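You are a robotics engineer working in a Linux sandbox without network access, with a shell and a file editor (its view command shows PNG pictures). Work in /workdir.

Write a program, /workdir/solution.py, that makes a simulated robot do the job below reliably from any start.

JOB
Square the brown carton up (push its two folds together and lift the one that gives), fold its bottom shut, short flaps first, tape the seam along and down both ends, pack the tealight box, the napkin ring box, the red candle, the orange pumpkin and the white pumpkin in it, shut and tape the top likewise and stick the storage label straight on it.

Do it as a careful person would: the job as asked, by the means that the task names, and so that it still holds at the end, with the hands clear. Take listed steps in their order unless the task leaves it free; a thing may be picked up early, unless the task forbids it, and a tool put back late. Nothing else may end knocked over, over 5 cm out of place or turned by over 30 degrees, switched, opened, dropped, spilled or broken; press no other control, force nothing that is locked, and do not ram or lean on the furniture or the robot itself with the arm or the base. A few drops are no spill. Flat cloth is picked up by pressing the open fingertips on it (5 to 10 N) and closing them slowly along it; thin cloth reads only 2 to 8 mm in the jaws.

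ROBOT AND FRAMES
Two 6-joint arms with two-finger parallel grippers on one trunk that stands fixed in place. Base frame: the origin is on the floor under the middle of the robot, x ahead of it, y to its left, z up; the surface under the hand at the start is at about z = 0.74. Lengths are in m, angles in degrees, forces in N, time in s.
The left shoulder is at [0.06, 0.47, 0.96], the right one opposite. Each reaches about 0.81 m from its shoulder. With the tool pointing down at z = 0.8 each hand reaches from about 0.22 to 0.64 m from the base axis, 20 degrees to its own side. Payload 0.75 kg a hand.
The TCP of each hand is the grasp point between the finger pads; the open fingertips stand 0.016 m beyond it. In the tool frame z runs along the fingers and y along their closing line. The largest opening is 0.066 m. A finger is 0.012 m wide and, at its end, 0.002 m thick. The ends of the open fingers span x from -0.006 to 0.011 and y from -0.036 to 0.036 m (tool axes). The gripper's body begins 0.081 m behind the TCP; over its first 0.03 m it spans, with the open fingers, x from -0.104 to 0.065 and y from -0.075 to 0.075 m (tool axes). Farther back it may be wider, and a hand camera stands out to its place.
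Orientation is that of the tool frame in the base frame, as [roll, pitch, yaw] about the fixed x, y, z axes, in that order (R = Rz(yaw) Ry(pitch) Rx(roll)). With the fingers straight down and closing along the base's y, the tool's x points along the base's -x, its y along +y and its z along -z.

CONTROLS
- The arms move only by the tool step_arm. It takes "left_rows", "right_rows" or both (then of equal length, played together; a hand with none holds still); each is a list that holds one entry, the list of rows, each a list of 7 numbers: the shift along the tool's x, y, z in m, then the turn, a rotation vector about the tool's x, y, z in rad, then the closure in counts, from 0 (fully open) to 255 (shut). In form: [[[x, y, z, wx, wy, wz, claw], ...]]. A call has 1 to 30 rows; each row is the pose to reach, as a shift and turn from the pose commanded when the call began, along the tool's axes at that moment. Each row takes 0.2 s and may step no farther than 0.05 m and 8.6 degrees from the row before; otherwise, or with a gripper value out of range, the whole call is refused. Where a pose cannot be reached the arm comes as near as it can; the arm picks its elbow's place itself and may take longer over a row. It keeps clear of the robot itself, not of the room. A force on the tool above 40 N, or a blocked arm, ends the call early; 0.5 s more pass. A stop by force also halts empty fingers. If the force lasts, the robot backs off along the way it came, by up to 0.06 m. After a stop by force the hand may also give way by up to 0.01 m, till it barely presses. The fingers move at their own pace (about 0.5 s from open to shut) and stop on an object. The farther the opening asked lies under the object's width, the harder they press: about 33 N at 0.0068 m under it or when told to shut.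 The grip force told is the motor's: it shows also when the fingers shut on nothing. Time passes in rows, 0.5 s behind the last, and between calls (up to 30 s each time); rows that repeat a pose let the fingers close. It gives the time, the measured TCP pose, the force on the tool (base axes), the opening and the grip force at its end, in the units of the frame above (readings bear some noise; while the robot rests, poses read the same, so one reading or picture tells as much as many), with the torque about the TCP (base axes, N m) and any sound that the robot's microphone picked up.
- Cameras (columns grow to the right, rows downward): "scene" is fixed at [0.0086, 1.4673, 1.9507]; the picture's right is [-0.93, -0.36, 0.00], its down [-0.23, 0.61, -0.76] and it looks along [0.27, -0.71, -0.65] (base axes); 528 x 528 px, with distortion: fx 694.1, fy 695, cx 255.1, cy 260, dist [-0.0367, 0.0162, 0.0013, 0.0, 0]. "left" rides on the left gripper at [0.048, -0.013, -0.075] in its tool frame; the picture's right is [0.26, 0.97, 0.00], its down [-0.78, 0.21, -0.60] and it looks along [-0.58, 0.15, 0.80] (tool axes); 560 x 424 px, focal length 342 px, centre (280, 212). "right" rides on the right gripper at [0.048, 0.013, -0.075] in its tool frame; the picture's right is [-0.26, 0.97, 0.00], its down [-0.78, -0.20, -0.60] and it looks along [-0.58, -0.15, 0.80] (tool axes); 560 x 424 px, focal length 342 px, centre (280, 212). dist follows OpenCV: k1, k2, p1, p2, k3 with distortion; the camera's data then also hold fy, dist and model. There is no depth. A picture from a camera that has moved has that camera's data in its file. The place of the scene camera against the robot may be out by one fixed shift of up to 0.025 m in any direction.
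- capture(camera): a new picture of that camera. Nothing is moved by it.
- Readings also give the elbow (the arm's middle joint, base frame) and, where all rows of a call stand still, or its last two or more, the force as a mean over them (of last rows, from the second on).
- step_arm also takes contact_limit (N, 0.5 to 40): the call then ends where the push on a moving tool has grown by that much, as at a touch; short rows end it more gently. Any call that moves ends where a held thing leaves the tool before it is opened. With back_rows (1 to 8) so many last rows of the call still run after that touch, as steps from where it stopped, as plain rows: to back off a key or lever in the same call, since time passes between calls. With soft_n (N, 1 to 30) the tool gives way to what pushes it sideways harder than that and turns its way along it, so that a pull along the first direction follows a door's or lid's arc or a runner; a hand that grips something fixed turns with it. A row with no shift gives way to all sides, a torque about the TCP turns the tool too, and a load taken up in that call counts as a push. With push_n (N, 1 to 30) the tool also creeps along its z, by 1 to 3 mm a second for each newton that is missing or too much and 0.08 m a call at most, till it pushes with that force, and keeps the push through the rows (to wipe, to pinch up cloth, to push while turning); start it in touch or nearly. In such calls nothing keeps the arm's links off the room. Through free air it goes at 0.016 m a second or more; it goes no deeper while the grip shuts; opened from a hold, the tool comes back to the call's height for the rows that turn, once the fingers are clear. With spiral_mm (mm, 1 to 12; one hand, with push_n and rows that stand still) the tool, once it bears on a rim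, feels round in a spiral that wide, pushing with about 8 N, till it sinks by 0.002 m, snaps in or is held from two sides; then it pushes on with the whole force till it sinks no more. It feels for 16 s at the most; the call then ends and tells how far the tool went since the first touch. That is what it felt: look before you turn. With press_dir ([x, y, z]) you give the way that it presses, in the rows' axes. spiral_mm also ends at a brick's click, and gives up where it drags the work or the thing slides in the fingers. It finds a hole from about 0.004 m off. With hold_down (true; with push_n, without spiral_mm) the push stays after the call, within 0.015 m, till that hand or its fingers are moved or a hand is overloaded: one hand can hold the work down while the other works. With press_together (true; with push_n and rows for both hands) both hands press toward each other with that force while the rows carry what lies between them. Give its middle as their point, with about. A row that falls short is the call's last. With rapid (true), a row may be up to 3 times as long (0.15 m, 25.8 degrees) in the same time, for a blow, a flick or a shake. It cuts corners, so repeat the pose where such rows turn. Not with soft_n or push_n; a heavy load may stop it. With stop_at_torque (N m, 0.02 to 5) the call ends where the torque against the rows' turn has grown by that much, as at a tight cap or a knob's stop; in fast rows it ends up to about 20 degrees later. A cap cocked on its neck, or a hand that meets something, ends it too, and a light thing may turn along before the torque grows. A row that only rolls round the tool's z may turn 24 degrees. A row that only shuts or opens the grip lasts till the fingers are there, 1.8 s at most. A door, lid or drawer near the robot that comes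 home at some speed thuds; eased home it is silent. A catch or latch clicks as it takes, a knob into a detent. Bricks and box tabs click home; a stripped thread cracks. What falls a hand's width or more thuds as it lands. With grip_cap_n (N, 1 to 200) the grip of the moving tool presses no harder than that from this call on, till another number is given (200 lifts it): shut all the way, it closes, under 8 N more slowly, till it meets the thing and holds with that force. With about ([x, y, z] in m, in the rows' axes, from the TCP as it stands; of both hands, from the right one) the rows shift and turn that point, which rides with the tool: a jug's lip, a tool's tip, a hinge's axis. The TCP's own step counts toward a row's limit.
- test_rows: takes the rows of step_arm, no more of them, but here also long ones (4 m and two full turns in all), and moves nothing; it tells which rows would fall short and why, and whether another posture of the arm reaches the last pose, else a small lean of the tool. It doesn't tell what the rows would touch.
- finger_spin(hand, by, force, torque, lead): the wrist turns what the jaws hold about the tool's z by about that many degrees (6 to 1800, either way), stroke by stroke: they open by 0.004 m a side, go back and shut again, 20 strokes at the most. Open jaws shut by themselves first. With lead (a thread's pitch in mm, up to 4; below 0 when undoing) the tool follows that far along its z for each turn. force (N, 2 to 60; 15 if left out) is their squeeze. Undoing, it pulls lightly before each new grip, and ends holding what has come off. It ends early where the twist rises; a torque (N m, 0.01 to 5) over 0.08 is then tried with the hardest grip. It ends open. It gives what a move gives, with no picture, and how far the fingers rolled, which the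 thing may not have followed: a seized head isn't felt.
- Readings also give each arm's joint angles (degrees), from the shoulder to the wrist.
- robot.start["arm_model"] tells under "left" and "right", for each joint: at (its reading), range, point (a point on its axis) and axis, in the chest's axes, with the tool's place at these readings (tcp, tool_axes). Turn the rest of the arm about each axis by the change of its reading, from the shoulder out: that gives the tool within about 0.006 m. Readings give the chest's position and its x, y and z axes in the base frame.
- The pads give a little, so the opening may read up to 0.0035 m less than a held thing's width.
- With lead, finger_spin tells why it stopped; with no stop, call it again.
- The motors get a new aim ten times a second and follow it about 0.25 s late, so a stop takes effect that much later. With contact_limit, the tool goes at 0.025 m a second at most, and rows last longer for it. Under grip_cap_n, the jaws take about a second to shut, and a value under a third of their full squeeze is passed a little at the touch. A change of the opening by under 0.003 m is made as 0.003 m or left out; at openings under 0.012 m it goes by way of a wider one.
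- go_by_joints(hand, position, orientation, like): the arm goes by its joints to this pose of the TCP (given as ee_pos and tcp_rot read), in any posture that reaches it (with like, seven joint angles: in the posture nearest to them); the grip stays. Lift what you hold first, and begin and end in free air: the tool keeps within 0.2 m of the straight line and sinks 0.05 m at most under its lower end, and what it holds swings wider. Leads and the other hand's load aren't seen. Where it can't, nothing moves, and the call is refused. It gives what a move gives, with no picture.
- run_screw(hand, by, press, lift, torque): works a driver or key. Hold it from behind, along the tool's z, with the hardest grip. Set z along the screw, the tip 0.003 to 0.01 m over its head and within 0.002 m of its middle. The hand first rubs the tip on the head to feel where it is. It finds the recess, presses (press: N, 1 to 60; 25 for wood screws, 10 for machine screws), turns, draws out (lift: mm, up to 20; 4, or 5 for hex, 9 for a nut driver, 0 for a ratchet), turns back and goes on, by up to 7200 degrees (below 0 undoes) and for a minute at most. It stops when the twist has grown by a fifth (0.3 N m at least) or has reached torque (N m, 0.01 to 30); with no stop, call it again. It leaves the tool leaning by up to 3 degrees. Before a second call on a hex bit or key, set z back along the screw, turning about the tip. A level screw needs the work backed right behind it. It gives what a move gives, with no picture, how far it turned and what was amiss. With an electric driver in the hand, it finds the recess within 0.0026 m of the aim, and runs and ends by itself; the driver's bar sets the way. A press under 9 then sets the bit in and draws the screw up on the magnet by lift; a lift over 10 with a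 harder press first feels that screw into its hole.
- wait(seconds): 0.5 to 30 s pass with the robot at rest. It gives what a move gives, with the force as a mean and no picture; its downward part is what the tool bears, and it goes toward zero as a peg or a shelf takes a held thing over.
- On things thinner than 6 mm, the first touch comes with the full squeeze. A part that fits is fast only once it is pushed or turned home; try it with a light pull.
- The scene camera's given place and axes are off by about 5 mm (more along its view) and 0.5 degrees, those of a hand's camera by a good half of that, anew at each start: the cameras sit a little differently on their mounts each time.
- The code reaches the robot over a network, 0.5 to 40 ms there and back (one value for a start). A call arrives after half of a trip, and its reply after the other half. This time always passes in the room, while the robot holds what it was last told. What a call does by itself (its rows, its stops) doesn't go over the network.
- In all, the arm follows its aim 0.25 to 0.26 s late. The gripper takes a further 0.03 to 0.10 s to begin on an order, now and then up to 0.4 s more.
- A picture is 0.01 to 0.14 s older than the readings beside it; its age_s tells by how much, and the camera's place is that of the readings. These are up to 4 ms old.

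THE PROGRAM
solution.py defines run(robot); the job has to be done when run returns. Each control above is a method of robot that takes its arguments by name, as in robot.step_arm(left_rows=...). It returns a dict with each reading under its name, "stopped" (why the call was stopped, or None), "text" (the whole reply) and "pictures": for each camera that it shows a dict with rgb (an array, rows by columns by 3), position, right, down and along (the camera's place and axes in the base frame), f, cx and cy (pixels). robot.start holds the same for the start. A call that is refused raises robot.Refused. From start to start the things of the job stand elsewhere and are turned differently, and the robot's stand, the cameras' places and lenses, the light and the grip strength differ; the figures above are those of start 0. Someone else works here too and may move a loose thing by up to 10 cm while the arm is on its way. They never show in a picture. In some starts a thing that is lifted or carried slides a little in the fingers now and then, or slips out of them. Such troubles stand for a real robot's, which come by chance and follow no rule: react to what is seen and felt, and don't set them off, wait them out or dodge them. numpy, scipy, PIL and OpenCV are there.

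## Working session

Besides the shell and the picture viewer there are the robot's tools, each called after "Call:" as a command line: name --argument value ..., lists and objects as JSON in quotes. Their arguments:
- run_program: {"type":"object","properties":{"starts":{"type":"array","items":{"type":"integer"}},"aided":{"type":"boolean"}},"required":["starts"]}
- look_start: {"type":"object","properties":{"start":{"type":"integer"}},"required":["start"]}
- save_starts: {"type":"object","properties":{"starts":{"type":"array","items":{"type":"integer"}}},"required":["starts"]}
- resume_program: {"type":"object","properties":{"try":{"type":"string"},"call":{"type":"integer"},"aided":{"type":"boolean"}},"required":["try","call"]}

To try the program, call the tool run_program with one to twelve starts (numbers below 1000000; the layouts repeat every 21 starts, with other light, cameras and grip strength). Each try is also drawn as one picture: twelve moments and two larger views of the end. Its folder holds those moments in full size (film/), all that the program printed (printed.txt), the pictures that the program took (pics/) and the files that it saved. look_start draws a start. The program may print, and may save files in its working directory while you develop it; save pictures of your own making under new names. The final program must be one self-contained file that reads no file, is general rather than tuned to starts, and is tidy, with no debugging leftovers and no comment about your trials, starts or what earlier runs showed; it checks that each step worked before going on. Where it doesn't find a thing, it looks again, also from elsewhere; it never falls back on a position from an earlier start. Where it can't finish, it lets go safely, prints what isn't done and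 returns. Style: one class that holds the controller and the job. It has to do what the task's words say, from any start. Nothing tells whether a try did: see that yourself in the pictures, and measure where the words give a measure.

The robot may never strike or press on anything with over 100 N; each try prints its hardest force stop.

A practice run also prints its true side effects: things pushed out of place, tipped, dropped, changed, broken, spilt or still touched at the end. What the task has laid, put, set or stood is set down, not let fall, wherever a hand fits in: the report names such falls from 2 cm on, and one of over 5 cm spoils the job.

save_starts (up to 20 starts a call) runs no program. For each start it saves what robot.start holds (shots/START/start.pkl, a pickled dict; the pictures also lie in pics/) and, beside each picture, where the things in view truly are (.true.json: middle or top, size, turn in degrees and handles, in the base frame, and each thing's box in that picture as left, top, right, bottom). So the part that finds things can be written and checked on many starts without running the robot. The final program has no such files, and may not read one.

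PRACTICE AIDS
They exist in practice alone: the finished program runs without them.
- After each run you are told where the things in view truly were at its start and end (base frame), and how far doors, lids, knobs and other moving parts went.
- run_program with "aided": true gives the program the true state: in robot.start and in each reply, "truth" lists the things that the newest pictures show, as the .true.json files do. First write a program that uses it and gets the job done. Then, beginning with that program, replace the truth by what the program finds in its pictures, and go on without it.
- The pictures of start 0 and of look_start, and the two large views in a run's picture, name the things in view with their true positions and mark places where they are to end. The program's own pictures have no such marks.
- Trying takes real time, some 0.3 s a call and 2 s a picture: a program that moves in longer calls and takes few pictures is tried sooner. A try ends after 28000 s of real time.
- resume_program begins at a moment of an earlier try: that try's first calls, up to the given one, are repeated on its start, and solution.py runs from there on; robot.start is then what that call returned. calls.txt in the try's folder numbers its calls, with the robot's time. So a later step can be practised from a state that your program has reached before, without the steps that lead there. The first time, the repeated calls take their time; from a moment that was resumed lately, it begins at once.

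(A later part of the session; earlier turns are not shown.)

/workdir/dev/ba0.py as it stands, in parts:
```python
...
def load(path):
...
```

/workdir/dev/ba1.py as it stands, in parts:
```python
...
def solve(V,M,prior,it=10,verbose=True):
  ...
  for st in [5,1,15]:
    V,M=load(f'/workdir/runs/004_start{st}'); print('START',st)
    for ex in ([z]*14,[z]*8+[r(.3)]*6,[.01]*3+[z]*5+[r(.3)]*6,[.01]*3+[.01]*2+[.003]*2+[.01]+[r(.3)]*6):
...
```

```bash
cd /workdir; mkdir -p src; cat > src/00_head.py <<'E'
"""Erect, tape, pack, close and label a carton with two arms."""
import itertools
from types import SimpleNamespace

import cv2
import numpy as np
from scipy import ndimage, optimize
from scipy.spatial.transform import Rotation

HANDS = ("left", "right")
SIDE = {"left": -1.0, "right": 1.0}
TABLE = 0.74
X, Y, Z = np.eye(3)

# The arms: links, joint ranges and how their soft servos trail a command.
SHOULDER = {"left": np.array([0.06, 0.47, 0.96]), "right": np.array([0.06, -0.47, 0.96])}
UPPER_ARM = np.array([0.0595, 0.0, 0.3])
FOREARM = 0.3
WRIST_TO_TCP = 0.1997
TIP = 0.016
JOINT_RANGE = np.radians([[-175, 175], [-104, 70], [2, 178], [-175, 175], [-105, 126], [-175, 175]])
SAG_PER_NM = np.radians([0.0, 0.149, 0.156, 0.65, 0.3, 2.8])
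FRICTION = np.radians([0.1, 0.116, 0.42, 0.12, 0.19, 0.2])
FRICTION_PER_NM = np.radians([0.0, 0.093, 0.0, 0.0, 0.0, 0.0])
ROW_TIME = 0.2
OPEN, SHUT = 0, 255


class Unfinished(Exception):
    """A step of the job could not be done."""


def unit(v):
    v = np.asarray(v, float)
    return v / np.linalg.norm(v, axis=-1, keepdims=True)


def turn(axis, degrees):
    """Rotation matrix about an axis."""
    return cv2.Rodrigues(np.asarray(axis, float) * np.radians(degrees))[0]


def pose(position=(0, 0, 0), rotation=None):
    out = np.eye(4)
    out[:3, 3] = position
    if rotation is not None:
        out[:3, :3] = rotation
    return out


def inverse(frame):
    return pose(-frame[:3, :3].T @ frame[:3, 3], frame[:3, :3].T)


def apply(frame, points):
    return np.asarray(points, float) @ frame[:3, :3].T + frame[:3, 3]


def rotvec(rotation):
    return Rotation.from_matrix(rotation).as_rotvec()


def blend(a, b, share):
    """The pose a share of the way from a to b."""
    swing = cv2.Rodrigues(rotvec(a[:3, :3].T @ b[:3, :3]) * share)[0]
    return pose(a[:3, 3] + share * (b[:3, 3] - a[:3, 3]), a[:3, :3] @ swing)


def gap(a, b):
    """Distance (m) and angle (degrees) between two poses."""
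    return (np.linalg.norm(a[:3, 3] - b[:3, 3]),
            np.degrees(np.linalg.norm(rotvec(a[:3, :3].T @ b[:3, :3]))))


def aim(along, jaws):
    """Tool rotation with the fingers along one direction and closing as nearly as can be along another."""
    z = unit(along)
    x = unit(np.cross(jaws, z))
    return np.column_stack([x, np.cross(z, x), z])


def at_tip(point, rotation):
    """Tool pose that puts the middle between the fingertips at a point."""
    return pose(np.asarray(point, float) - TIP * rotation[:, 2], rotation)


def arm_chain(hand, q):
    """Points and axes of the six joints, and the tool's pose."""
    s, deg = SIDE[hand], np.degrees(q)
    r1 = turn(Z, s * deg[0])
    r2 = r1 @ turn(Y, deg[1])
    r3 = r2 @ turn(Y, deg[2])
    r4 = r3 @ turn(Z, s * deg[3])
    r5 = r4 @ turn(Y, deg[4])
    shoulder = SHOULDER[hand]
    elbow = shoulder + r2 @ UPPER_ARM
    wrist = elbow + FOREARM * r3[:, 2]
    points = np.array([shoulder, shoulder, elbow, wrist, wrist, wrist])
    axes = np.array([s * Z, r1[:, 1], r1[:, 1], s * r3[:, 2], r4[:, 1], s * r5[:, 2]])
    return points, axes, pose(wrist + WRIST_TO_TCP * r5[:, 2], r5 @ turn(Z, s * deg[5]))


def arm_postures(hand, tool):
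    """The two sets of joint angles that give a tool pose, and how far inside its reach the wrist is."""
    s = SIDE[hand]
    w = tool[:3, 3] - WRIST_TO_TCP * tool[:3, 2] - SHOULDER[hand]
    upper, crook = np.linalg.norm(UPPER_ARM), np.arctan2(UPPER_ARM[0], UPPER_ARM[2])
    bend = np.arccos(np.clip((w @ w - upper ** 2 - FOREARM ** 2) / (2 * upper * FOREARM), -1, 1))
    q1 = np.arctan2(w[1], w[0])
    q2 = (np.arctan2(np.hypot(w[0], w[1]), w[2]) - crook
          - np.arctan2(FOREARM * np.sin(bend), upper + FOREARM * np.cos(bend)))
    q3 = bend + crook
    rest = (turn(Z, np.degrees(q1)) @ turn(Y, np.degrees(q2 + q3))).T @ tool[:3, :3]
    postures = []
    for flip in (1, -1):
        q4 = np.arctan2(flip * rest[1, 2], flip * rest[0, 2])
        q5 = flip * np.arccos(np.clip(rest[2, 2], -1, 1))
        roll = (turn(Z, np.degrees(q4)) @ turn(Y, np.degrees(q5))).T @ rest
        postures.append(np.array([s * q1, q2, q3, s * q4, q5, s * np.arctan2(roll[1, 0], roll[0, 0])]))
    return postures, upper + FOREARM - np.linalg.norm(w)


def nearest_posture(hand, tool, near):
    postures, spare = arm_postures(hand, tool)
    return min(postures, key=lambda q: np.abs(q - near).sum()), spare


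def in_range(q, margin=0.0):
    return bool((q > JOINT_RANGE[:, 0] + margin).all() and (q < JOINT_RANGE[:, 1] - margin).all())


def weight_torques(hand, q, load=None):
    """Torque of the links' weight, and of a load (mass, place in the tool frame), at each joint."""
    points, axes, tool = arm_chain(hand, q)
    masses = [(0.79, points[1] + 0.69 * (points[2] - points[1]), 2),
              (0.73, points[2] + 0.625 * (points[3] - points[2]), 3),
              (0.75, apply(tool, [-0.008, 0.0, -0.105]), 6)]
    if load is not None:
        masses.append((load[0], apply(tool, load[1]), 6))
    torques = np.zeros(6)
    for mass, place, joints in masses:
        lever = place - points[:joints]
        torques[:joints] += 9.81 * mass * (axes[:joints, 1] * lever[:, 0] - axes[:joints, 0] * lever[:, 1])
    return torques


def camera_mount(hand):
    """Nominal pose of a hand's camera in its tool frame."""
    s = SIDE[hand]
    return pose([0.048, 0.0136 * s, -0.0748], aim([-0.5768, -0.1525 * s, 0.8025], [-0.7757, -0.2057 * s, -0.5966]))


def small_motion(shift, swing):
    return pose(shift, cv2.Rodrigues(np.asarray(swing, float))[0])


def project(view, points):
    """Pixels at which points show in a view, and their depths."""
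    local = apply(inverse(view.frame), points)
    depth = local[..., 2]
    flat = local[..., :2] / np.maximum(depth, 1e-3)[..., None]
    return flat * view.f + view.centre, depth


def sight(view, pixels):
    """Unit rays through pixels, in the camera's axes."""
    flat = (np.asarray(pixels, float) - view.centre) / view.f
    return unit(np.concatenate([flat, np.ones_like(flat[..., :1])], axis=-1))


def on_level(view, pixels, height):
    """Where the rays through pixels meet a level plane."""
    rays = sight(view, pixels) @ view.frame[:3, :3].T
    return view.frame[:3, 3] + rays * ((height - view.frame[2, 3]) / rays[..., 2:])


E
cat > src/10_ctrl.py <<'E'
class CartonPacker:
    """Drives the two arms through the job."""

    def __init__(self, robot):
        self.robot = robot
        self.arms = {}
        for hand in HANDS:
            q = np.radians(np.delete(robot.start[f"{hand}_joint angles"], 2))
            self.arms[hand] = SimpleNamespace(
                read=q, goal=q, sent=None, lean=np.zeros(6), trim=np.zeros(6), claw=OPEN, load=None,
                offsets=np.zeros(6), base=np.eye(4), mount=camera_mount(hand), width=0.066, force=np.zeros(3))
        self.note(robot.start)

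    # ---------------------------------------------------------------- the controller

    def note(self, reply):
        """Take over the readings of a reply."""
        self.reply = reply
        for hand, arm in self.arms.items():
            rotation = Rotation.from_euler("xyz", reply[f"{hand}_tcp_rot"], degrees=True).as_matrix()
            told = np.radians(np.delete(reply[f"{hand}_joint angles"], 2))
            fine = nearest_posture(hand, pose(reply[f"{hand}_ee_pos"], rotation), told)[0]
            arm.read = fine if np.abs(fine - told).max() < 0.004 else told
            arm.width = reply[f"{hand}_width"]
            arm.force = np.array(reply[f"{hand}_force"])
        return reply

    def tool_at(self, hand, q):
        """True pose of the tool at these joint readings."""
        arm = self.arms[hand]
        return arm.base @ arm_chain(hand, q + arm.offsets)[2]

    def tool(self, hand):
        return self.tool_at(hand, self.arms[hand].read)

    def goal(self, hand):
        return self.tool_at(hand, self.arms[hand].goal)

    def postures(self, hand, tool, margin=0.03):
        """Joint readings at which the tool truly has a pose."""
        arm = self.arms[hand]
        postures, spare = arm_postures(hand, inverse(arm.base) @ tool)
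        return [q - arm.offsets for q in postures if spare > 0.002 and in_range(q - arm.offsets, margin)]

    def posture(self, hand, tool, near=None):
        near = self.arms[hand].goal if near is None else near
        found = self.postures(hand, tool, 0.01)
        if not found:
            raise Unfinished(f"the {hand} hand cannot reach {np.round(tool[:3, 3], 3)}")
        return min(found, key=lambda q: np.abs(q - near).sum())

    def command(self, hand, q):
        """The pose to ask for so that the soft joints, with their sag and friction, arrive at q."""
        arm = self.arms[hand]
        arm.lean = np.clip(arm.lean + (q - arm.goal) / np.radians(0.08), -1, 1)
        arm.goal = q
        torques = weight_torques(hand, q, arm.load)
        lead = (FRICTION + FRICTION_PER_NM * np.abs(torques)) * arm.lean - SAG_PER_NM * torques
        return arm_chain(hand, q + lead + arm.trim)[2]

    def jump(self, hand, q):
        """Go to a posture by an absolute command, which also pins down what the robot was last told."""
        arm = self.arms[hand]
        arm.trim = np.zeros(6)
        asked = self.command(hand, q)
        self.note(self.robot.go_by_joints(
            hand=hand, position=asked[:3, 3].tolist(), like=np.degrees(np.insert(q, 2, 0)).tolist(),
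            orientation=Rotation.from_matrix(asked[:3, :3]).as_euler("xyz", degrees=True).tolist()))
        arm.sent = asked

    def play(self, tracks, **options):
        """Run joint tracks (hand -> postures, one a row) together; tell whether they ran to their end."""
        count = max(len(track) for track in tracks.values())
        for first in range(0, count, 30):
            rows = {}
            for hand, track in tracks.items():
                arm = self.arms[hand]
                origin = inverse(arm.sent)
                rows[f"{hand}_rows"] = [[]]
                for k in range(first, min(first + 30, count)):
                    arm.sent = self.command(hand, track[min(k, len(track) - 1)])
                    step = origin @ arm.sent
                    rows[f"{hand}_rows"][0].append([*step[:3, 3].tolist(), *rotvec(step[:3, :3]).tolist(), arm.claw])
            reply = self.note(self.robot.step_arm(**rows, rapid=True, **options))
            if reply["stopped"]:
                for hand in tracks:
                    arm = self.arms[hand]
                    arm.goal, arm.lean = arm.read, np.zeros(6)
                    arm.sent = self.command(hand, arm.read)
                return False
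        return True

    def track(self, paths, speed, spin):
        """Joint tracks that lead the tools along straight lines through their poses, in step with each other."""
        last = {hand: self.goal(hand) for hand in paths}
        tracks = {hand: [self.arms[hand].goal] for hand in paths}
        for k in range(max(len(path) for path in paths.values())):
            ends = {hand: path[min(k, len(path) - 1)] for hand, path in paths.items()}
            time = ROW_TIME
            for hand, end in ends.items():
                distance, angle = gap(last[hand], end)
                swing = np.degrees(np.abs(self.posture(hand, end, tracks[hand][-1]) - tracks[hand][-1]).max())
                time = max(time, distance / speed, angle / spin, swing / 80)
            rows = int(np.ceil(time / ROW_TIME - 1e-6))
            for hand, end in ends.items():
                for row in range(1, rows + 1):
                    q = self.posture(hand, blend(last[hand], end, row / rows), tracks[hand][-1])
                    if np.abs(q - tracks[hand][-1]).max() > 1.0:
                        raise Unfinished(f"the {hand} wrist cannot follow the way to {np.round(end[:3, 3], 3)}")
                    tracks[hand].append(q)
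            last = ends
        return {hand: track[1:] for hand, track in tracks.items()}

    def move(self, speed=0.15, spin=50, exact=False, **paths):
        """Move hands through true tool poses, as in move(left=pose, right=[pose, pose])."""
        paths = {hand: [path] if isinstance(path, np.ndarray) else list(path) for hand, path in paths.items()}
        done = self.play(self.track(paths, speed, spin))
        if done and exact:
            self.settle(*paths)
        return done

    def swing(self, **postures):
        """Move hands through free air by turning their joints evenly to these postures."""
        rows = 1
        for hand, q in postures.items():
            self.arms[hand].trim = np.zeros(6)
            change = np.abs(q - self.arms[hand].goal)
            rows = max(rows, change.sum() / 0.33, change @ [0.6, 0.6, 0.4, 0.15, 0.2, 0.0] / 0.08)
        shares = np.linspace(0, 1, int(np.ceil(rows)) + 1)[1:, None]
        return self.play({hand: self.arms[hand].goal + shares * (q - self.arms[hand].goal)
                          for hand, q in postures.items()})

    def settle(self, *hands, tolerance=0.0015):
        """In free air, trim the command till the tools are where they are meant to be."""
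        for _ in range(3):
            off = [hand for hand in hands if gap(self.tool(hand), self.goal(hand))[0] > tolerance]
            if not off:
                return
            for hand in off:
                arm = self.arms[hand]
                error = arm.goal - arm.read
                arm.trim = arm.trim + np.clip(error, -0.03, 0.03)
                arm.lean = np.clip(arm.lean + error / np.radians(0.15), -1, 1)
            self.play({hand: [self.arms[hand].goal] for hand in off})

    def claw(self, rows=3, cap=None, **closures):
        """Set grippers, as in claw(left=SHUT)."""
        for hand, closure in closures.items():
            self.arms[hand].claw = float(closure)
        options = {} if cap is None else {"grip_cap_n": cap}
        self.play({hand: [self.arms[hand].goal] * rows for hand in closures}, **options)

    def shifted(self, hand, shift):
        return pose(shift) @ self.goal(hand)

E
cat > src/20_calib.py <<'E'
    # ---------------------------------------------------------------- cameras and calibration

    def look(self, hand):
        """A picture from a hand's camera, with the camera's true pose."""
        shot = self.robot.capture(camera=hand)["pictures"][hand]
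        arm = self.arms[hand]
        told = pose(shot["position"], aim(shot["along"], shot["down"])) @ inverse(camera_mount(hand))
        q = nearest_posture(hand, told, arm.read)[0]
        view = SimpleNamespace(hand=hand, q=q if np.abs(q - arm.read).max() < 0.03 else arm.read,
                               rgb=np.asarray(shot["rgb"], np.uint8), f=shot["f"],
                               centre=np.array([shot["cx"], shot["cy"]]) - 0.5)
        view.frame = self.tool_at(hand, view.q) @ arm.mount
        view.clear = self.past_fingers(view, arm.width)
        return view

    @staticmethod
    def past_fingers(view, width):
        """The part of a hand's picture that its own fingers leave free."""
        hidden = np.zeros(view.rgb.shape[:2], np.uint8)
        for outline in ([(0, 262), (162, 156), (182, 188), (135, 424), (0, 424)],
                        [(378, 100), (560, 110), (560, 424), (520, 424), (378, 140)]):
            cv2.fillPoly(hidden, [np.array(outline)], 1)
        return (hidden if view.hand == "right" else hidden[:, ::-1]) == 0

    @staticmethod
    def tie_points(views):
        """Pairs of rays to the same spot from two views: (first view, second view, first ray, second ray)."""
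        sift = cv2.SIFT_create(1500, contrastThreshold=0.012, enable_precise_upscale=True)
        spots = []
        for view in views:
            grey = cv2.cvtColor((255 * (view.rgb / 255) ** 0.6).astype(np.uint8), cv2.COLOR_RGB2GRAY)
            keys, marks = sift.detectAndCompute(grey, view.clear.astype(np.uint8))
            spots.append(None if len(keys) < 20 else
                         (sight(view, [key.pt for key in keys]), np.sqrt(marks / marks.sum(1, keepdims=True))))
        ties = []
        for i, j in itertools.combinations(range(len(views)), 2):
            base = views[j].frame[:3, 3] - views[i].frame[:3, 3]
            if spots[i] is None or spots[j] is None or np.linalg.norm(base) < 0.04:
                continue
            unlike = np.sqrt(np.maximum(2 - 2 * spots[i][1] @ spots[j][1].T, 0))
            best, two = unlike.argmin(1), np.partition(unlike, 1, axis=1)
            sure = (two[:, 0] < 0.8 * two[:, 1]) & (unlike.argmin(0)[best] == np.arange(len(best)))
            a, b = spots[i][0][sure], spots[j][0][best[sure]]
            near = np.abs(np.cross(a @ views[i].frame[:3, :3].T, b @ views[j].frame[:3, :3].T) @ unit(base)) < 0.17
            a, b = a[near], b[near]
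            if len(a) < 12:
                continue
            agree = cv2.findEssentialMat(a[:, :2] / a[:, 2:], b[:, :2] / b[:, 2:], np.eye(3),
                                         cv2.RANSAC, 0.999, 1.0 / views[i].f)[1]
            if agree is not None and agree.sum() >= 12:
                ties += [(i, j, a[k], b[k]) for k in np.flatnonzero(agree)]
        return [np.array(column) for column in zip(*ties)]

    def set_calibration(self, values):
        for hand, v in zip(HANDS, values.reshape(2, -1)):
            arm = self.arms[hand]
            arm.offsets = v[:6]
            arm.mount = pose(v[6:9]) @ camera_mount(hand) @ small_motion(np.zeros(3), v[9:12])
            arm.base = pose(SHOULDER[hand]) @ small_motion(v[12:15], [v[15], v[16], 0]) @ pose(-SHOULDER[hand])

    def calibrate(self, views):
        """Fit joint offsets and camera mounts so that all views agree on the spots that they share."""
        ties = self.tie_points(views)
        if not ties or len(ties[0]) < 300:
            return False
        first, second, ray_a, ray_b = ties
        spread = np.tile(np.r_[np.radians([0.7, 0.4, 0.4, 3, 3, 3]), [0.002] * 3, np.radians([0.25] * 3),
                               [0.003] * 3, np.radians([0.2] * 2)], 2)

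        def misses(values):
            self.set_calibration(values)
            frames = np.array([self.tool_at(v.hand, v.q) @ self.arms[v.hand].mount for v in views])
            a = np.einsum("nij,nj->ni", frames[first, :3, :3], ray_a)
            b = np.einsum("nij,nj->ni", frames[second, :3, :3], ray_b)
            base = unit(frames[second, :3, 3] - frames[first, :3, 3])
            scale = np.sqrt(2 - (a * base).sum(1) ** 2 - (b * base).sum(1) ** 2)
            return (np.cross(a, b) * base).sum(1) / scale * views[0].f

        x = np.zeros(len(spread))
        for step in range(16):
            miss = misses(x * spread)
            slope = np.column_stack([(misses((x + 1e-4 * e) * spread) - miss) / 1e-4 for e in np.eye(len(x))])
            width = max(0.5, 25 * 0.6 ** step)
            weight = 0.5 / (1 + (miss / width) ** 2) ** 2 / width ** 2
            x -= np.linalg.solve(slope.T @ (slope * weight[:, None]) + np.eye(len(x)), slope.T @ (weight * miss) + x)
        miss = misses(x * spread)
        for view in views:
            view.frame = self.tool_at(view.hand, view.q) @ self.arms[view.hand].mount
        self.say("calibration", len(miss), np.median(np.abs(miss)), x.reshape(2, -1))
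        return np.median(np.abs(miss)) < 0.5

    def survey(self):
        """Look over the table with both hands, in postures that bring out the errors of all joints."""
        views = []
        for hand in HANDS:
            self.jump(hand, np.radians(SURVEY[0]))
        for postures in zip(SURVEY, SURVEY[:1] + SURVEY[:0:-1]):
            self.swing(**{hand: np.radians(q) for hand, q in zip(HANDS, postures)})
            self.note(self.robot.wait(seconds=0.5))
            views += [self.look(hand) for hand in HANDS]
        if not self.calibrate(views):
            raise Unfinished("the arms could not be calibrated")
        return views

E
cat > dev/build.py <<'E'
import glob
def source():
    return ''.join(open(f).read() for f in sorted(glob.glob('/workdir/src/*.py')))
def write():
    open('/workdir/dev/job.py','w').write(source())
if __name__=='__main__': write()
E
cat > /tmp/s.py <<'E'
import sys; sys.path.insert(0,'/workdir/dev')
import build; build.write()
from job import *
np.set_printoptions(precision=2,suppress=True,linewidth=170)
S=[(10,-15,100,0,85,10),(-5,-5,85,-35,95,50),(5,20,55,-45,85,110),(30,25,55,5,100,150),(50,15,70,45,95,80),(55,5,85,10,70,20),(35,0,80,-30,60,-20),(40,25,45,-25,105,-60),(25,20,60,25,85,-130),(25,-10,85,40,100,-50)]
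for q in S:
    T=arm_chain('right',np.radians(q))[2]; C=T@camera_mount('right'); v=SimpleNamespace(frame=C,f=342,centre=np.array([280,212]))
    print(q,'tcp',T[:3,3],'cam',C[:3,3],'hit',on_level(v,[[280,80],[280,300]],0.75)[:,:2].ravel())
E
python3 /tmp/s.py
```

```text
(10, -15, 100, 0, 85, 10) tcp [ 0.37 -0.42  1.09] cam [ 0.31 -0.4   1.16] hit [ 0.5  -0.42  1.01 -0.55]
(-5, -5, 85, -35, 95, 50) tcp [ 0.39 -0.61  1.15] cam [ 0.38 -0.53  1.19] hit [ 0.43 -1.05  1.48 -5.65]
(5, 20, 55, -45, 85, 110) tcp [ 0.57 -0.57  1.17] cam [ 0.58 -0.48  1.2 ] hit [ 0.7  -1.19 -0.51 -4.09]
(30, 25, 55, 5, 100, 150) tcp [ 0.46 -0.22  1.06] cam [ 0.5  -0.19  1.14] hit [ 0.41 -0.24  0.16 -0.49]
(50, 15, 70, 45, 95, 80) tcp [ 0.23 -0.05  1.12] cam [ 0.24 -0.06  1.21] hit [ 0.04  0.09  0.27 -0.1 ]
(55, 5, 85, 10, 70, 20) tcp [ 0.29 -0.08  1.07] cam [ 0.24 -0.12  1.13] hit [0.38 0.08 0.9  0.27]
(35, 0, 80, -30, 60, -20) tcp [ 0.5  -0.27  1.18] cam [ 0.42 -0.3   1.2 ] hit [   1.22   -0.12 -145.61  -98.75]
(40, 25, 45, -25, 105, -60) tcp [ 0.48 -0.23  1.13] cam [ 0.44 -0.25  1.21] hit [ 0.62 -0.26  0.68  0.1 ]
(25, 20, 60, 25, 85, -130) tcp [ 0.48 -0.18  1.1 ] cam [ 0.52 -0.25  1.15] hit [ 0.43  0.07 -0.18  0.62]
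(25, -10, 85, 40, 100, -50) tcp [ 0.28 -0.23  1.19] cam [ 0.28 -0.31  1.22] hit [0.18 0.28 0.92 3.32]
```

```bash
cd /workdir; cat > dev/design_survey.py <<'E'
import sys; sys.path.insert(0,'/workdir/dev')
from job import *
np.set_printoptions(precision=2,suppress=True,linewidth=170)
rng=np.random.default_rng(1)
J=CartonPacker.__new__(CartonPacker); J.arms={h:SimpleNamespace() for h in HANDS}
spread = np.tile(np.r_[np.radians([0.7, 0.4, 0.4, 3, 3, 3]), [0.002] * 3, np.radians([0.25] * 3),[0.003] * 3, np.radians([0.2] * 2)], 2)
tab=np.c_[rng.uniform(.28,.78,200),rng.uniform(-.58,.58,200),np.full(200,.76)]
t=rng.uniform(0,1,120); leaf=np.c_[.73+.17*t,rng.uniform(-.25,.2,120),.76+.25*t]
L=np.r_[tab,leaf,np.c_[rng.uniform(-.1,.25,40),rng.uniform(-.7,.7,40),np.zeros(40)]]
def jac(h,q,cam=True):
    def f(x):
        J.set_calibration(x*spread); return J.tool_at(h,q)@(J.arms[h].mount if cam else np.eye(4))
    F=f(np.zeros(34)); o=np.zeros((6,34))
    for k in range(17*(h=='right'),17+17*(h=='right')):
        G=f(np.eye(34)[k]*1e-3); o[:,k]=np.r_[G[:3,3]-F[:3,3],rotvec(G[:3,:3]@F[:3,:3].T)]/1e-3
    return F,o
def mk(h,q):
    F,o=jac(h,q); v=SimpleNamespace(frame=F,f=342,centre=np.array([280,212]),hand=h,rgb=np.zeros((424,560,3)))
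    u,d=project(v,L); ok=(d>0)&(u[:,0]>8)&(u[:,0]<552)&(u[:,1]>8)&(u[:,1]<416); m=J.past_fingers(v,.066)
    ok[ok]=m[u[ok,1].astype(int),u[ok,0].astype(int)]
    r=L-F[:3,3]; dist=np.linalg.norm(r,axis=1); r=r/dist[:,None]
    xe=F[0,3]+r[:,0]*(0.74-F[2,3])/r[:,2]; ok[320:]&=((xe<0.27)&(xe>0.15))[320:]
    return SimpleNamespace(F=F,o=o,ok=ok,r=r,dist=dist,good=(ok&(r[:,2]<-0.6)&(dist<0.55))[:200])
def info(a,b):
    bl=b.F[:3,3]-a.F[:3,3]; l=np.linalg.norm(bl)
    ok=a.ok&b.ok&((a.r*b.r).sum(1)>0.8)&(np.maximum(a.dist,b.dist)<np.where(np.arange(len(L))<200,0.65,1.5))
    if l<0.04 or ok.sum()<12: return 0
    bl/=l; d1=a.r[ok]; d2=b.r[ok]; cr=np.cross(d1,d2); nr=np.sqrt(2-(d1@bl)**2-(d2@bl)**2)
    j=(np.c_[-cr/l,np.cross(d1,np.cross(d2,bl))]@a.o+np.c_[cr/l,np.cross(d2,np.cross(bl,d1))]@b.o)/nr[:,None]*342/0.8
    return j.T@j
C=[]
while len(C)<260:
    q=np.radians(np.round(rng.uniform([-5,-20,40,-70,40,-150],[60,40,125,70,115,150])/5)*5)
    P,A,T=arm_chain('right',q); c=T@camera_mount('right'); body=apply(T,[[0,0,0],[-.1,0,-.1],[.06,0,-.1],[0,0,-.2]])
    if not(0.98<T[2,3]<1.14 and body[:,1].max()<-0.09 and 0.2<T[0,3] and body[:,0].max()<0.56 and c[2,2]<-0.6 and body[:,2].min()>0.97): continue
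    a=mk('right',q)
    if a.good.sum()<25: continue
    C.append((q,a,mk('left',q)))
W=[]
for p,al in [((.4,0,.8),(0.2,0.5,-.8)),((.45,0,.85),(0.5,0.7,-.3)),((.35,0,.9),(0,0,-1)),((.4,0,.9),(0,1,-0.1))]:
    d=[]
    for h,s in (('right',1),('left',-1)):
        q=arm_postures(h,pose(p,aim(np.array(al)*[1,s,1],[-.7*s,.7,0])))[0][0]; d.append(jac(h,q,False)[1])
    W.append((d[0]-d[1])[:3]); W.append(d[0][3:]*0.2); W.append(d[1][3:]*0.2)
    for c in C[:3]:
        a=c[1]; W.append((d[0][:3]-a.o[:3]-np.cross(a.o[3:].T,p-a.F[:3,3]).T)/1.5)
W=np.vstack(W); n=len(W)
def own(c): return info(c[1],c[2])
def cross(c,d): return sum(info(a,b) for a in c[1:] for b in d[1:])
cache={}
def cr(i,j):
    k=(min(i,j),max(i,j))
    if k not in cache: cache[k]=own(C[i]) if i==j else cross(C[i],C[j])
    return cache[k]
def cost(S):
    H=np.eye(34)+sum(cr(i,j) for i in S for j in S if i<=j)
    cov=sum(C[i][1].good*1+C[i][2].good for i in S)
    return np.sqrt(np.trace(W@np.linalg.solve(H,W.T))/n)*1e3+1.0*np.mean(np.maximum(3-cov,0)**2),cov.min()
S=[]
for k in range(9): S.append(min((i for i in range(len(C)) if i not in S),key=lambda i:cost(S+[i])[0])); print(cost(S))
for k in range(9):
    S.pop(0); S.append(min((i for i in range(len(C)) if i not in S),key=lambda i:cost(S+[i])[0]))
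print(cost(S))
Q=[C[i][0] for i in S]; home=np.radians([25,0,95,0,85,25])
best=min(itertools.permutations(range(9)),key=lambda p,D=[[np.abs(a-b).sum() for b in Q+[home]] for a in Q+[home]]:sum(D[a][b] for a,b in zip((9,)+p,p+(9,))))
for i in best:
    T=arm_chain('right',Q[i])[2]; print(tuple(int(round(a)) for a in np.degrees(Q[i])),T[:3,3],(T@camera_mount('right'))[:3,2])
E
time OMP_NUM_THREADS=1 python3 dev/design_survey.py
```

```text
(np.float64(13.277084281508177), np.int64(0))
(np.float64(6.759194472712139), np.int64(0))
(np.float64(4.051633966146549), np.int64(0))
(np.float64(2.2243377397968582), np.int64(0))
(np.float64(1.51255565192324), np.int64(0))
(np.float64(1.081187228361661), np.int64(0))
(np.float64(0.8344229562787572), np.int64(1))
(np.float64(0.6917631293443651), np.int64(2))
(np.float64(0.6079224574657089), np.int64(2))
(np.float64(0.5651757515872345), np.int64(2))
(20, 5, 95, 0, 95, 20) [ 0.37 -0.36  1.01] [ 0.37 -0.23 -0.9 ]
(0, 15, 100, 65, 75, 20) [ 0.48 -0.3   1.01] [ 0.37  0.44 -0.82]
(25, 30, 50, 50, 70, 105) [ 0.53 -0.09  1.14] [ 0.01  0.36 -0.93]
(45, 10, 65, 10, 85, 140) [ 0.37 -0.11  1.14] [-0.09 -0.23 -0.97]
(45, 10, 90, -25, 115, -35) [ 0.32 -0.32  1.05] [ 0.16 -0.16 -0.98]
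(30, 25, 60, -35, 100, -55) [ 0.51 -0.34  1.07] [ 0.43  0.04 -0.9 ]
(50, 15, 80, -55, 55, -100) [ 0.51 -0.14  1.1 ] [ 0.41  0.21 -0.89]
(35, -10, 120, -50, 75, -80) [ 0.39 -0.42  1.03] [ 0.21 -0.09 -0.97]
(35, -15, 105, 5, 105, -10) [ 0.24 -0.33  1.07] [ 0.28  0.24 -0.93]
real	0m6.922s
user	0m6.832s
sys	0m0.084s
```

```bash
cd /workdir; python3 - <<'E'
s=open('src/00_head.py').read()
s=s.replace("OPEN, SHUT = 0, 255\n","""OPEN, SHUT = 0, 255

# Joint angles (degrees) from which each hand looks over the table.
SURVEY = [(20, 5, 95, 0, 95, 20), (0, 15, 100, 65, 75, 20), (25, 30, 50, 50, 70, 105), (45, 10, 65, 10, 85, 140),
          (45, 10, 90, -25, 115, -35), (30, 25, 60, -35, 100, -55), (50, 15, 80, -55, 55, -100),
          (35, -10, 120, -50, 75, -80), (35, -15, 105, 5, 105, -10)]
""")
open('src/00_head.py','w').write(s)
E
cat > src/30_see.py <<'E'
    # ---------------------------------------------------------------- finding things

    @staticmethod
    def top_view(views, frame, half, step):
        """What the views show on a frame's xy plane, averaged: rows along y, columns along x."""
        xs, ys = np.meshgrid(np.arange(-half[0], half[0] + step / 2, step), np.arange(-half[1], half[1] + step / 2, step))
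        points = apply(frame, np.stack([xs, ys, np.zeros_like(xs)], -1))
        total, weights = 0, 1e-9
        for view in views:
            pixels, depth = project(view, points)
            pixels = np.clip(pixels, -9, 2000).astype(np.float32)
            inside = np.minimum(cv2.distanceTransform(np.pad(view.clear, 1).astype(np.uint8), cv2.DIST_L2, 3), 30)
            rays = points - view.frame[:3, 3]
            sharpness = np.abs(rays @ frame[:3, 2]) / np.linalg.norm(rays, axis=-1) ** 2
            weight = (cv2.remap(inside[1:-1, 1:-1], pixels, None, cv2.INTER_LINEAR) * (depth > 0) * sharpness ** 4)[..., None]
            colour = np.log(view.rgb.astype(np.float32) + 6)
            total = total + weight * cv2.remap(colour, pixels, None, cv2.INTER_LINEAR, borderMode=cv2.BORDER_REPLICATE)
            weights = weights + weight
        return (total / weights).astype(np.float32), points

    def find_flat_carton(self, views):
        """Frame of the lower long wall, found by the two slots between the upper flaps."""
        picture, points = self.top_view(views, pose([0.45, 0.0, TABLE + 0.013]), (0.36, 0.4), 0.001)
        grey = picture.mean(-1)
        dark = np.minimum(cv2.morphologyEx(cv2.GaussianBlur(grey, (0, 0), 0.8), cv2.MORPH_BLACKHAT, np.ones((11, 1))), 0.5)
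        best = (-np.inf, None)
        for yaw in np.arange(-35, 35, 0.5):
            xs, ys = np.meshgrid(np.arange(-150, 151), np.arange(-150, 151))
            local = np.stack([xs, ys, 0 * xs], -1) @ turn(Z, yaw)
            along, across = np.abs(local[..., 0]), np.abs(local[..., 1])
            shape = np.clip(2.5 - across, 0, 1) * ((along < 150) * (2.0 * ((along > 55) & (along < 137)) - 1))
            score = cv2.filter2D(dark, -1, shape.astype(np.float32))
            row, column = np.unravel_index(score.argmax(), score.shape)
            if score.max() > best[0]:
                best = (score.max(), pose([*points[row, column, :2], TABLE], turn(Z, yaw)) @ pose([0, 0.05, 0]))
        self.say("flat carton", best[0], best[1][:2, 3], np.degrees(rotvec(best[1][:3, :3]))[2])
        return best[1]

E
cat > dev/h.py <<'E'
import sys, os, pickle, time
sys.path.insert(0,'/workdir/dev')
from job import *
np.set_printoptions(precision=4,suppress=True,linewidth=200)
class Proxy:
    def __init__(s,r): s.r=r; s.n=0; s.start=r.start; s.Refused=r.Refused; s.T={}; s.fresh=set(); s.up(r.start)
    def up(s,x):
        s.fresh=set()
        for t in x.get('truth',[]) or []:
            n=t['name'].replace('brown carton ',''); s.T[n]=t; s.fresh.add(n)
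    def __getattr__(s,k):
        f=getattr(s.r,k)
        def g(**a):
            x=f(**a); s.n+=1; s.up(x)
            extra=[l for l in x['text'].split('\n') if not l.startswith(('time:','left_','right_','chest','taken')) and 'joints allow' not in l]
            if x.get('stopped') or extra: print(f'[{s.n}] !! {k}',x.get('stopped'),extra)
            return x
        return g
class Dev(CartonPacker):
    def __init__(self,robot,state=None):
        if state is None: super().__init__(Proxy(robot))
        else:
            d=pickle.load(open(state if state[0]=='/' else '/workdir/runs/'+state+'.pkl','rb')); n=d.pop('_n'); T=d.pop('_T')
            self.__dict__.update(d); self.robot=Proxy(robot); self.robot.n=n; self.robot.T={**T,**self.robot.T}
            if 'time' in robot.start: print('resumed',n,self.reply['time'],robot.start['time'])
        os.makedirs('v',exist_ok=True)
    def say(self,*a): print(f'[{self.robot.n} {self.reply["time"]:.0f}s]',*[round(float(x),4) if isinstance(x,(float,np.floating)) else x for x in a],flush=True)
    def mark(self,name):
        self.note(self.robot.wait(seconds=0.5))
        d={k:v for k,v in self.__dict__.items() if k!='robot'}; d['_n']=self.robot.n; d['_T']=self.robot.T
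        pickle.dump(d,open(name+'.pkl','wb')); self.say('MARK',name)
    def look(self,hand,tag=''):
        v=super().look(hand); v.truth={k:self.robot.T[k] for k in self.robot.fresh}; v.tools={h:self.tool(h) for h in HANDS}; v.n=self.robot.n
        pickle.dump(v,open(f'v/{self.robot.n:04d}_{hand}{tag}.pkl','wb')); cv2.imwrite(f'v/{self.robot.n:04d}_{hand}{tag}.jpg',v.rgb[...,::-1])
        return v
    def snap(self,tag=''):
        p=self.robot.capture(camera='scene')['pictures']['scene']; cv2.imwrite(f'v/{self.robot.n:04d}_scene{tag}.jpg',p['rgb'][...,::-1])
    def st(self,tag=''):
        T=self.robot.T; F=self.robot.fresh
        a=' '.join(''.join(w[0] for w in n.split())+f'={T[n]["now"]:.0f}' for n in sorted(F) if 'now' in T[n])
        c=T['brown carton'] if 'brown carton' in F else None
        self.say(tag,a,(c['centre'],c['yaw'],c['tilt']) if c else '',*[f'| {h[0]} e{np.round((self.tool(h)-self.goal(h))[:3,3]*1e3).astype(int)} F{np.round(self.arms[h].force).astype(int)} w{self.arms[h].width*1e3:.1f}' for h in HANDS])
E
python3 dev/build.py
cat > solution.py <<'E'
import sys; sys.path.insert(0,'/workdir/dev')
from h import *
def run(robot):
    J=Dev(robot)
    t=time.process_time()
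    J.views=J.survey(); J.flat=J.find_flat_carton(J.views); print(time.process_time()-t)
    J.mark('cal')
    def cam(h,eye,tgt,down):
        return pose(eye,aim(np.array(tgt)-eye,down)@turn(X,-12))@inverse(J.arms[h].mount)
    def go(h,T): J.swing(**{h:J.posture(h,T,np.radians(SURVEY[0]))}); J.settle(h)
    go('right',pose([0.35,-0.35,1.0],aim(-Z,Y)))
    for eye in ([0.33,-0.48,1.02],[0.45,-0.45,1.0],[0.55,-0.45,0.95]):
        for dn in (X,Y,-Y):
            try: go('right',cam('right',np.array(eye),[eye[0]+0.02,eye[1],0.78],dn)); J.look('right','_gun'); J.st(); break
            except Unfinished as e: print(e)
    go('left',cam('left',np.array([0.35,0.22,0.98]),[0.35,-0.15,0.95],Z))
    for jaws in (Y,X,-X):
        go('right',pose([0.35,-0.15,0.87],aim(-Z,jaws))); J.look('left','_grip'); J.st()
    J.claw(right=SHUT); J.look('left','_grip'); J.look('right','_shut'); J.st()
    for c in (200,128,60): J.claw(right=c); J.look('right','_half'); J.st(c)
E
```

```text
(no output)
```

Call:
run_program --starts '[5]' --aided true

```text
start 5: the program ran to its end; ended at 76 s after 66 calls; force stops 0; side effects: none; picture: runs/005_start5/film.png
truly, at the start (base frame, m): brown carton middle [0.45, -0.015, 0.742], turned -90.0 degrees; tealight box middle [0.5, 0.196, 0.758], turned 86.0 degrees; brown carton inside top [0.4, -0.015, 0.828], turned -90.0 degrees; napkin ring box middle [0.525, 0.389, 0.76], turned -142.0 degrees; red candle middle [0.638, 0.074, 0.761], turned 150.0 degrees; orange pumpkin middle [0.412, 0.186, 0.762], turned -51.0 degrees; white pumpkin middle [0.377, 0.388, 0.762], turned 151.0 degrees; storage label middle [0.675, -0.44, 0.815], turned -90.0 degrees; brown carton back bottom flap middle [0.351,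 -0.185, 0.752], turned to 0.0 degrees (shut 90.0, open 0.0); brown carton front bottom flap middle [0.351, -0.015, 0.742], turned to 0.0 degrees (shut 90.0, open 0.0); brown carton right bottom flap middle [0.355, -0.22, 0.745], turned to -0.0 degrees (shut 90.0, open 0.0); brown carton left bottom flap middle [0.355, 0.02, 0.749], turned to 0.0 degrees (shut 90.0, open 0.0); brown carton back wall middle [0.45, -0.185, 0.752], turned to 178.0 degrees (shut 90.0, open 0.0); brown carton left wall middle [0.45, 0.02, 0.749], turned to 2.0 degrees (shut 90.0, open 0.0); brown carton right wall middle [0.45, -0.22, 0.745], turned to 2.0 degrees (shut 90.0, open 0.0); brown carton back top flap middle [0.549, -0.185, 0.752], turned to 0.0 degrees (shut 90.0, open 0.0)
truly, at the end (base frame, m): tealight box middle [0.5, 0.196, 0.758], turned 86.0 degrees; brown carton inside top [0.4, -0.015, 0.828], turned -90.0 degrees; napkin ring box middle [0.525, 0.389, 0.76], turned -142.0 degrees; red candle middle [0.638, 0.074, 0.761], turned 150.0 degrees; orange pumpkin middle [0.412, 0.186, 0.762], turned -51.0 degrees; white pumpkin middle [0.377, 0.388, 0.762], turned 151.0 degrees; storage label middle [0.675, -0.44, 0.815], turned -90.0 degrees; brown carton back bottom flap middle [0.351, -0.185, 0.752], turned to 0.0 degrees (shut 90.0, open 0.0); brown carton right bottom flap middle [0.355, -0.22, 0.745], turned to -0.0 degrees (shut 90.0, open 0.0); brown carton back wall middle [0.45, -0.185, 0.752], turned to 178.0 degrees (shut 90.0, open 0.0); brown carton right wall middle [0.45, -0.22, 0.745], turned to 2.0 degrees (shut 90.0, open 0.0); brown carton front bottom flap middle [0.351, -0.015, 0.742], turned to 0.0 degrees (shut 90.0, open 0.0); brown carton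 left bottom flap middle [0.355, 0.02, 0.749], turned to 0.0 degrees (shut 90.0, open 0.0); brown carton back top flap middle [0.549, -0.185, 0.752], turned to 0.0 degrees (shut 90.0, open 0.0); brown carton left wall middle [0.45, 0.02, 0.749], turned to 2.0 degrees (shut 90.0, open 0.0); brown carton right top flap middle [0.545, -0.22, 0.745], turned to -0.0 degrees (shut 90.0, open 0.0)
truly, parts that move: brown carton back bottom flap turns from 90 (shut) to 0 (open) degrees: 0 at the start, 0 to 0 on the way, 0 at the end; brown carton front bottom flap turns from 90 (shut) to 0 (open) degrees: 0 at the start, 0 to 0 on the way, 0 at the end; brown carton right bottom flap turns from 90 (shut) to 0 (open) degrees: -0 at the start, -0 to -0 on the way, -0 at the end; brown carton left bottom flap turns from 90 (shut) to 0 (open) degrees: 0 at the start, 0 to 0 on the way, 0 at the end; brown carton back wall turns from 90 (shut) to 0 (open) degrees: 178 at the start, 178 to 178 on the way, 178 at the end; brown carton left wall turns from 90 (shut) to 0 (open) degrees: 2 at the start, 2 to 2 on the way, 2 at the end; brown carton right wall turns from 90 (shut) to 0 (open) degrees: 2 at the start, 2 to 2 on the way, 2 at the end; brown carton back top flap turns from 90 (shut) to 0 (open) degrees: 0 at the start, 0 to 0 on the way, 0 at the end
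[38 34s] calibration 481 0.1924 [[-0.9483 -0.1377  0.8445  0.2655  0.1699 -0.8726 -0.9649 -0.216  -0.1009 -0.5198  0.2011  0.3042  0.1274  0.1995 -0.2017 -0.0179  0.2117]
 [-0.4604  0.2474  0.4484  1.0776 -0.5075  0.2273 -0.5038  0.1222 -0.2927 -0.7     0.2492  0.174  -0.1274 -0.1995  0.2017  0.2384 -0.2118]]
[38 34s] flat carton 290.6245 [ 0.4486 -0.008 ] 0.5
13.654979942
[39 48s] MARK cal
[45 54s]  bbf=0 btf=0 bw=178 rbf=-0 rtf=-0 rw=2 ([0.45, -0.015, 0.742], -90.0, 0) | l e[1 0 1] F[ 0  0 -3] w65.9 | r e[0 0 0] F[-4  0  0] w65.9
[47 56s]  bbf=0 btf=0 bw=178 rbf=-0 rtf=-0 rw=2 ([0.45, -0.015, 0.742], -90.0, 0) | l e[1 0 1] F[ 1  0 -3] w65.9 | r e[0 0 1] F[-6  0  0] w65.9
[49 59s]  bbf=0 btf=0 bw=178 rbf=-0 rtf=-0 rw=2 ([0.45, -0.015, 0.742], -90.0, 0) | l e[1 0 1] F[ 0  0 -2] w65.9 | r e[0 1 1] F[-2  0  1] w65.9
[53 67s]  bbf=0 btf=0 bw=178 fbf=0 ftf=0 lbf=0 lw=2 rbf=-0 rtf=-0 rw=2  | l e[0 1 1] F[1 0 2] w65.9 | r e[0 0 1] F[ 5  5 -2] w65.9
[55 68s]  bbf=0 btf=0 bw=178 fbf=0 ftf=0 lbf=0 lw=2 rbf=-0 rtf=-0 rw=2  | l e[0 1 1] F[0 0 3] w65.9 | r e[0 0 1] F[ 4  5 -1] w65.9
[57 71s]  bbf=0 btf=0 bw=178 fbf=0 ftf=0 lbf=0 lw=2 rbf=-0 rtf=-0 rw=2  | l e[0 1 1] F[0 0 2] w65.9 | r e[0 0 1] F[ 2  2 -2] w65.9
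[60 72s]  bbf=0 btf=0 bw=178 fbf=0 ftf=0 lbf=0 lw=2 rbf=-0 rtf=-0 rw=2  | l e[0 1 1] F[1 0 3] w65.9 | r e[0 0 0] F[ 6  6 -2] w0.0
[62 74s] 200 bbf=0 btf=0 bw=178 fbf=0 ftf=0 lbf=0 lw=2 rbf=-0 rtf=-0 rw=2  | l e[0 1 1] F[ 1 -1  2] w65.9 | r e[-1 -1  0] F[ 0  1 -2] w14.0
[64 75s] 128 bbf=0 btf=0 bw=178 fbf=0 ftf=0 lbf=0 lw=2 rbf=-0 rtf=-0 rw=2  | l e[0 1 1] F[1 0 2] w65.9 | r e[-1 -1  0] F[ 3  3 -3] w33.0
[66 76s] 60 bbf=0 btf=0 bw=178 fbf=0 ftf=0 lbf=0 lw=2 rbf=-0 rtf=-0 rw=2  | l e[0 1 1] F[1 0 2] w65.9 | r e[0 0 0] F[ 4  4 -2] w50.0
```

```bash
cd /workdir; cat > /tmp/s.py <<'E'
import sys; sys.path.insert(0,'/workdir/dev')
from h import *
import glob
def L(p): return [pickle.load(open(f,'rb')) for f in sorted(glob.glob('runs/005_start5/v/*'+p+'.pkl'))]
def grid(views,F,half,step,g=0.02):
    for v in views: v.clear[:]=True
    p,pts=CartonPacker.top_view(views,F,half,step); im=(255*(np.clip(np.exp(p)-6,0,255)/255)**0.55).astype(np.uint8)[...,::-1].copy()
    for x in np.arange(-20,21)*g:
        for y in np.arange(-20,21)*g:
            cv2.drawMarker(im,(int(round((x+half[0])/step)),int(round((y+half[1])/step))),(255,255,0) if x*y else (0,255,0),cv2.MARKER_CROSS,5)
    return im
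V=L('_gun'); G=pose([0.34-0.003,-0.489+0.006,0],turn(Z,10.5))
a=grid(V[:1],G@pose([0.1,0.02,0.769]),(0.18,0.08),0.0004)
b=grid(V[1:2],G@pose([0.1,0.02,0.793]),(0.18,0.08),0.0004)
c=grid(V[2:3],G@pose([0.22,0.02,0.793]),(0.045,0.04),0.0002,0.01)
d=grid(V[2:3],G@pose([0.22,0.02,0.745]),(0.045,0.04),0.0002,0.01)
W=L('_grip'); e=grid(W[0:1],W[0].tools['right']@pose([0,0,-0.08],aim(-Y,Z)),(0.135,0.12),0.0006)
f=grid(W[1:2],W[1].tools['right']@pose([0,0,-0.08],aim(X,Z)),(0.135,0.12),0.0006)
g=grid(W[3:4],W[3].tools['right']@pose([0,0,-0.08],aim(X,Z)),(0.135,0.12),0.0006)
h=grid(W[0:1],W[0].tools['right']@pose([0,0.036,-0.04],aim(-Y,Z)),(0.0675,0.06),0.0003,0.01)
out=np.zeros((1210,1810,3),np.uint8)
sh=[cv2.resize(cv2.imread(x),(450,340)) for x in sorted(glob.glob('runs/005_start5/v/*right_[sh]*.jpg'))]
for im,(x,y) in zip((a,b,c,d,e,f,g,h,sh[0],sh[2]),((0,0),(905,0),(0,403),(452,403),(905,403),(1357,403),(0,806),(452,806),(905,806),(1357,806))): out[y:y+im.shape[0],x:x+im.shape[1]]=im
cv2.imwrite('/tmp/a.png',out)
E
python3 /tmp/s.py
```

```text
(no output)
```

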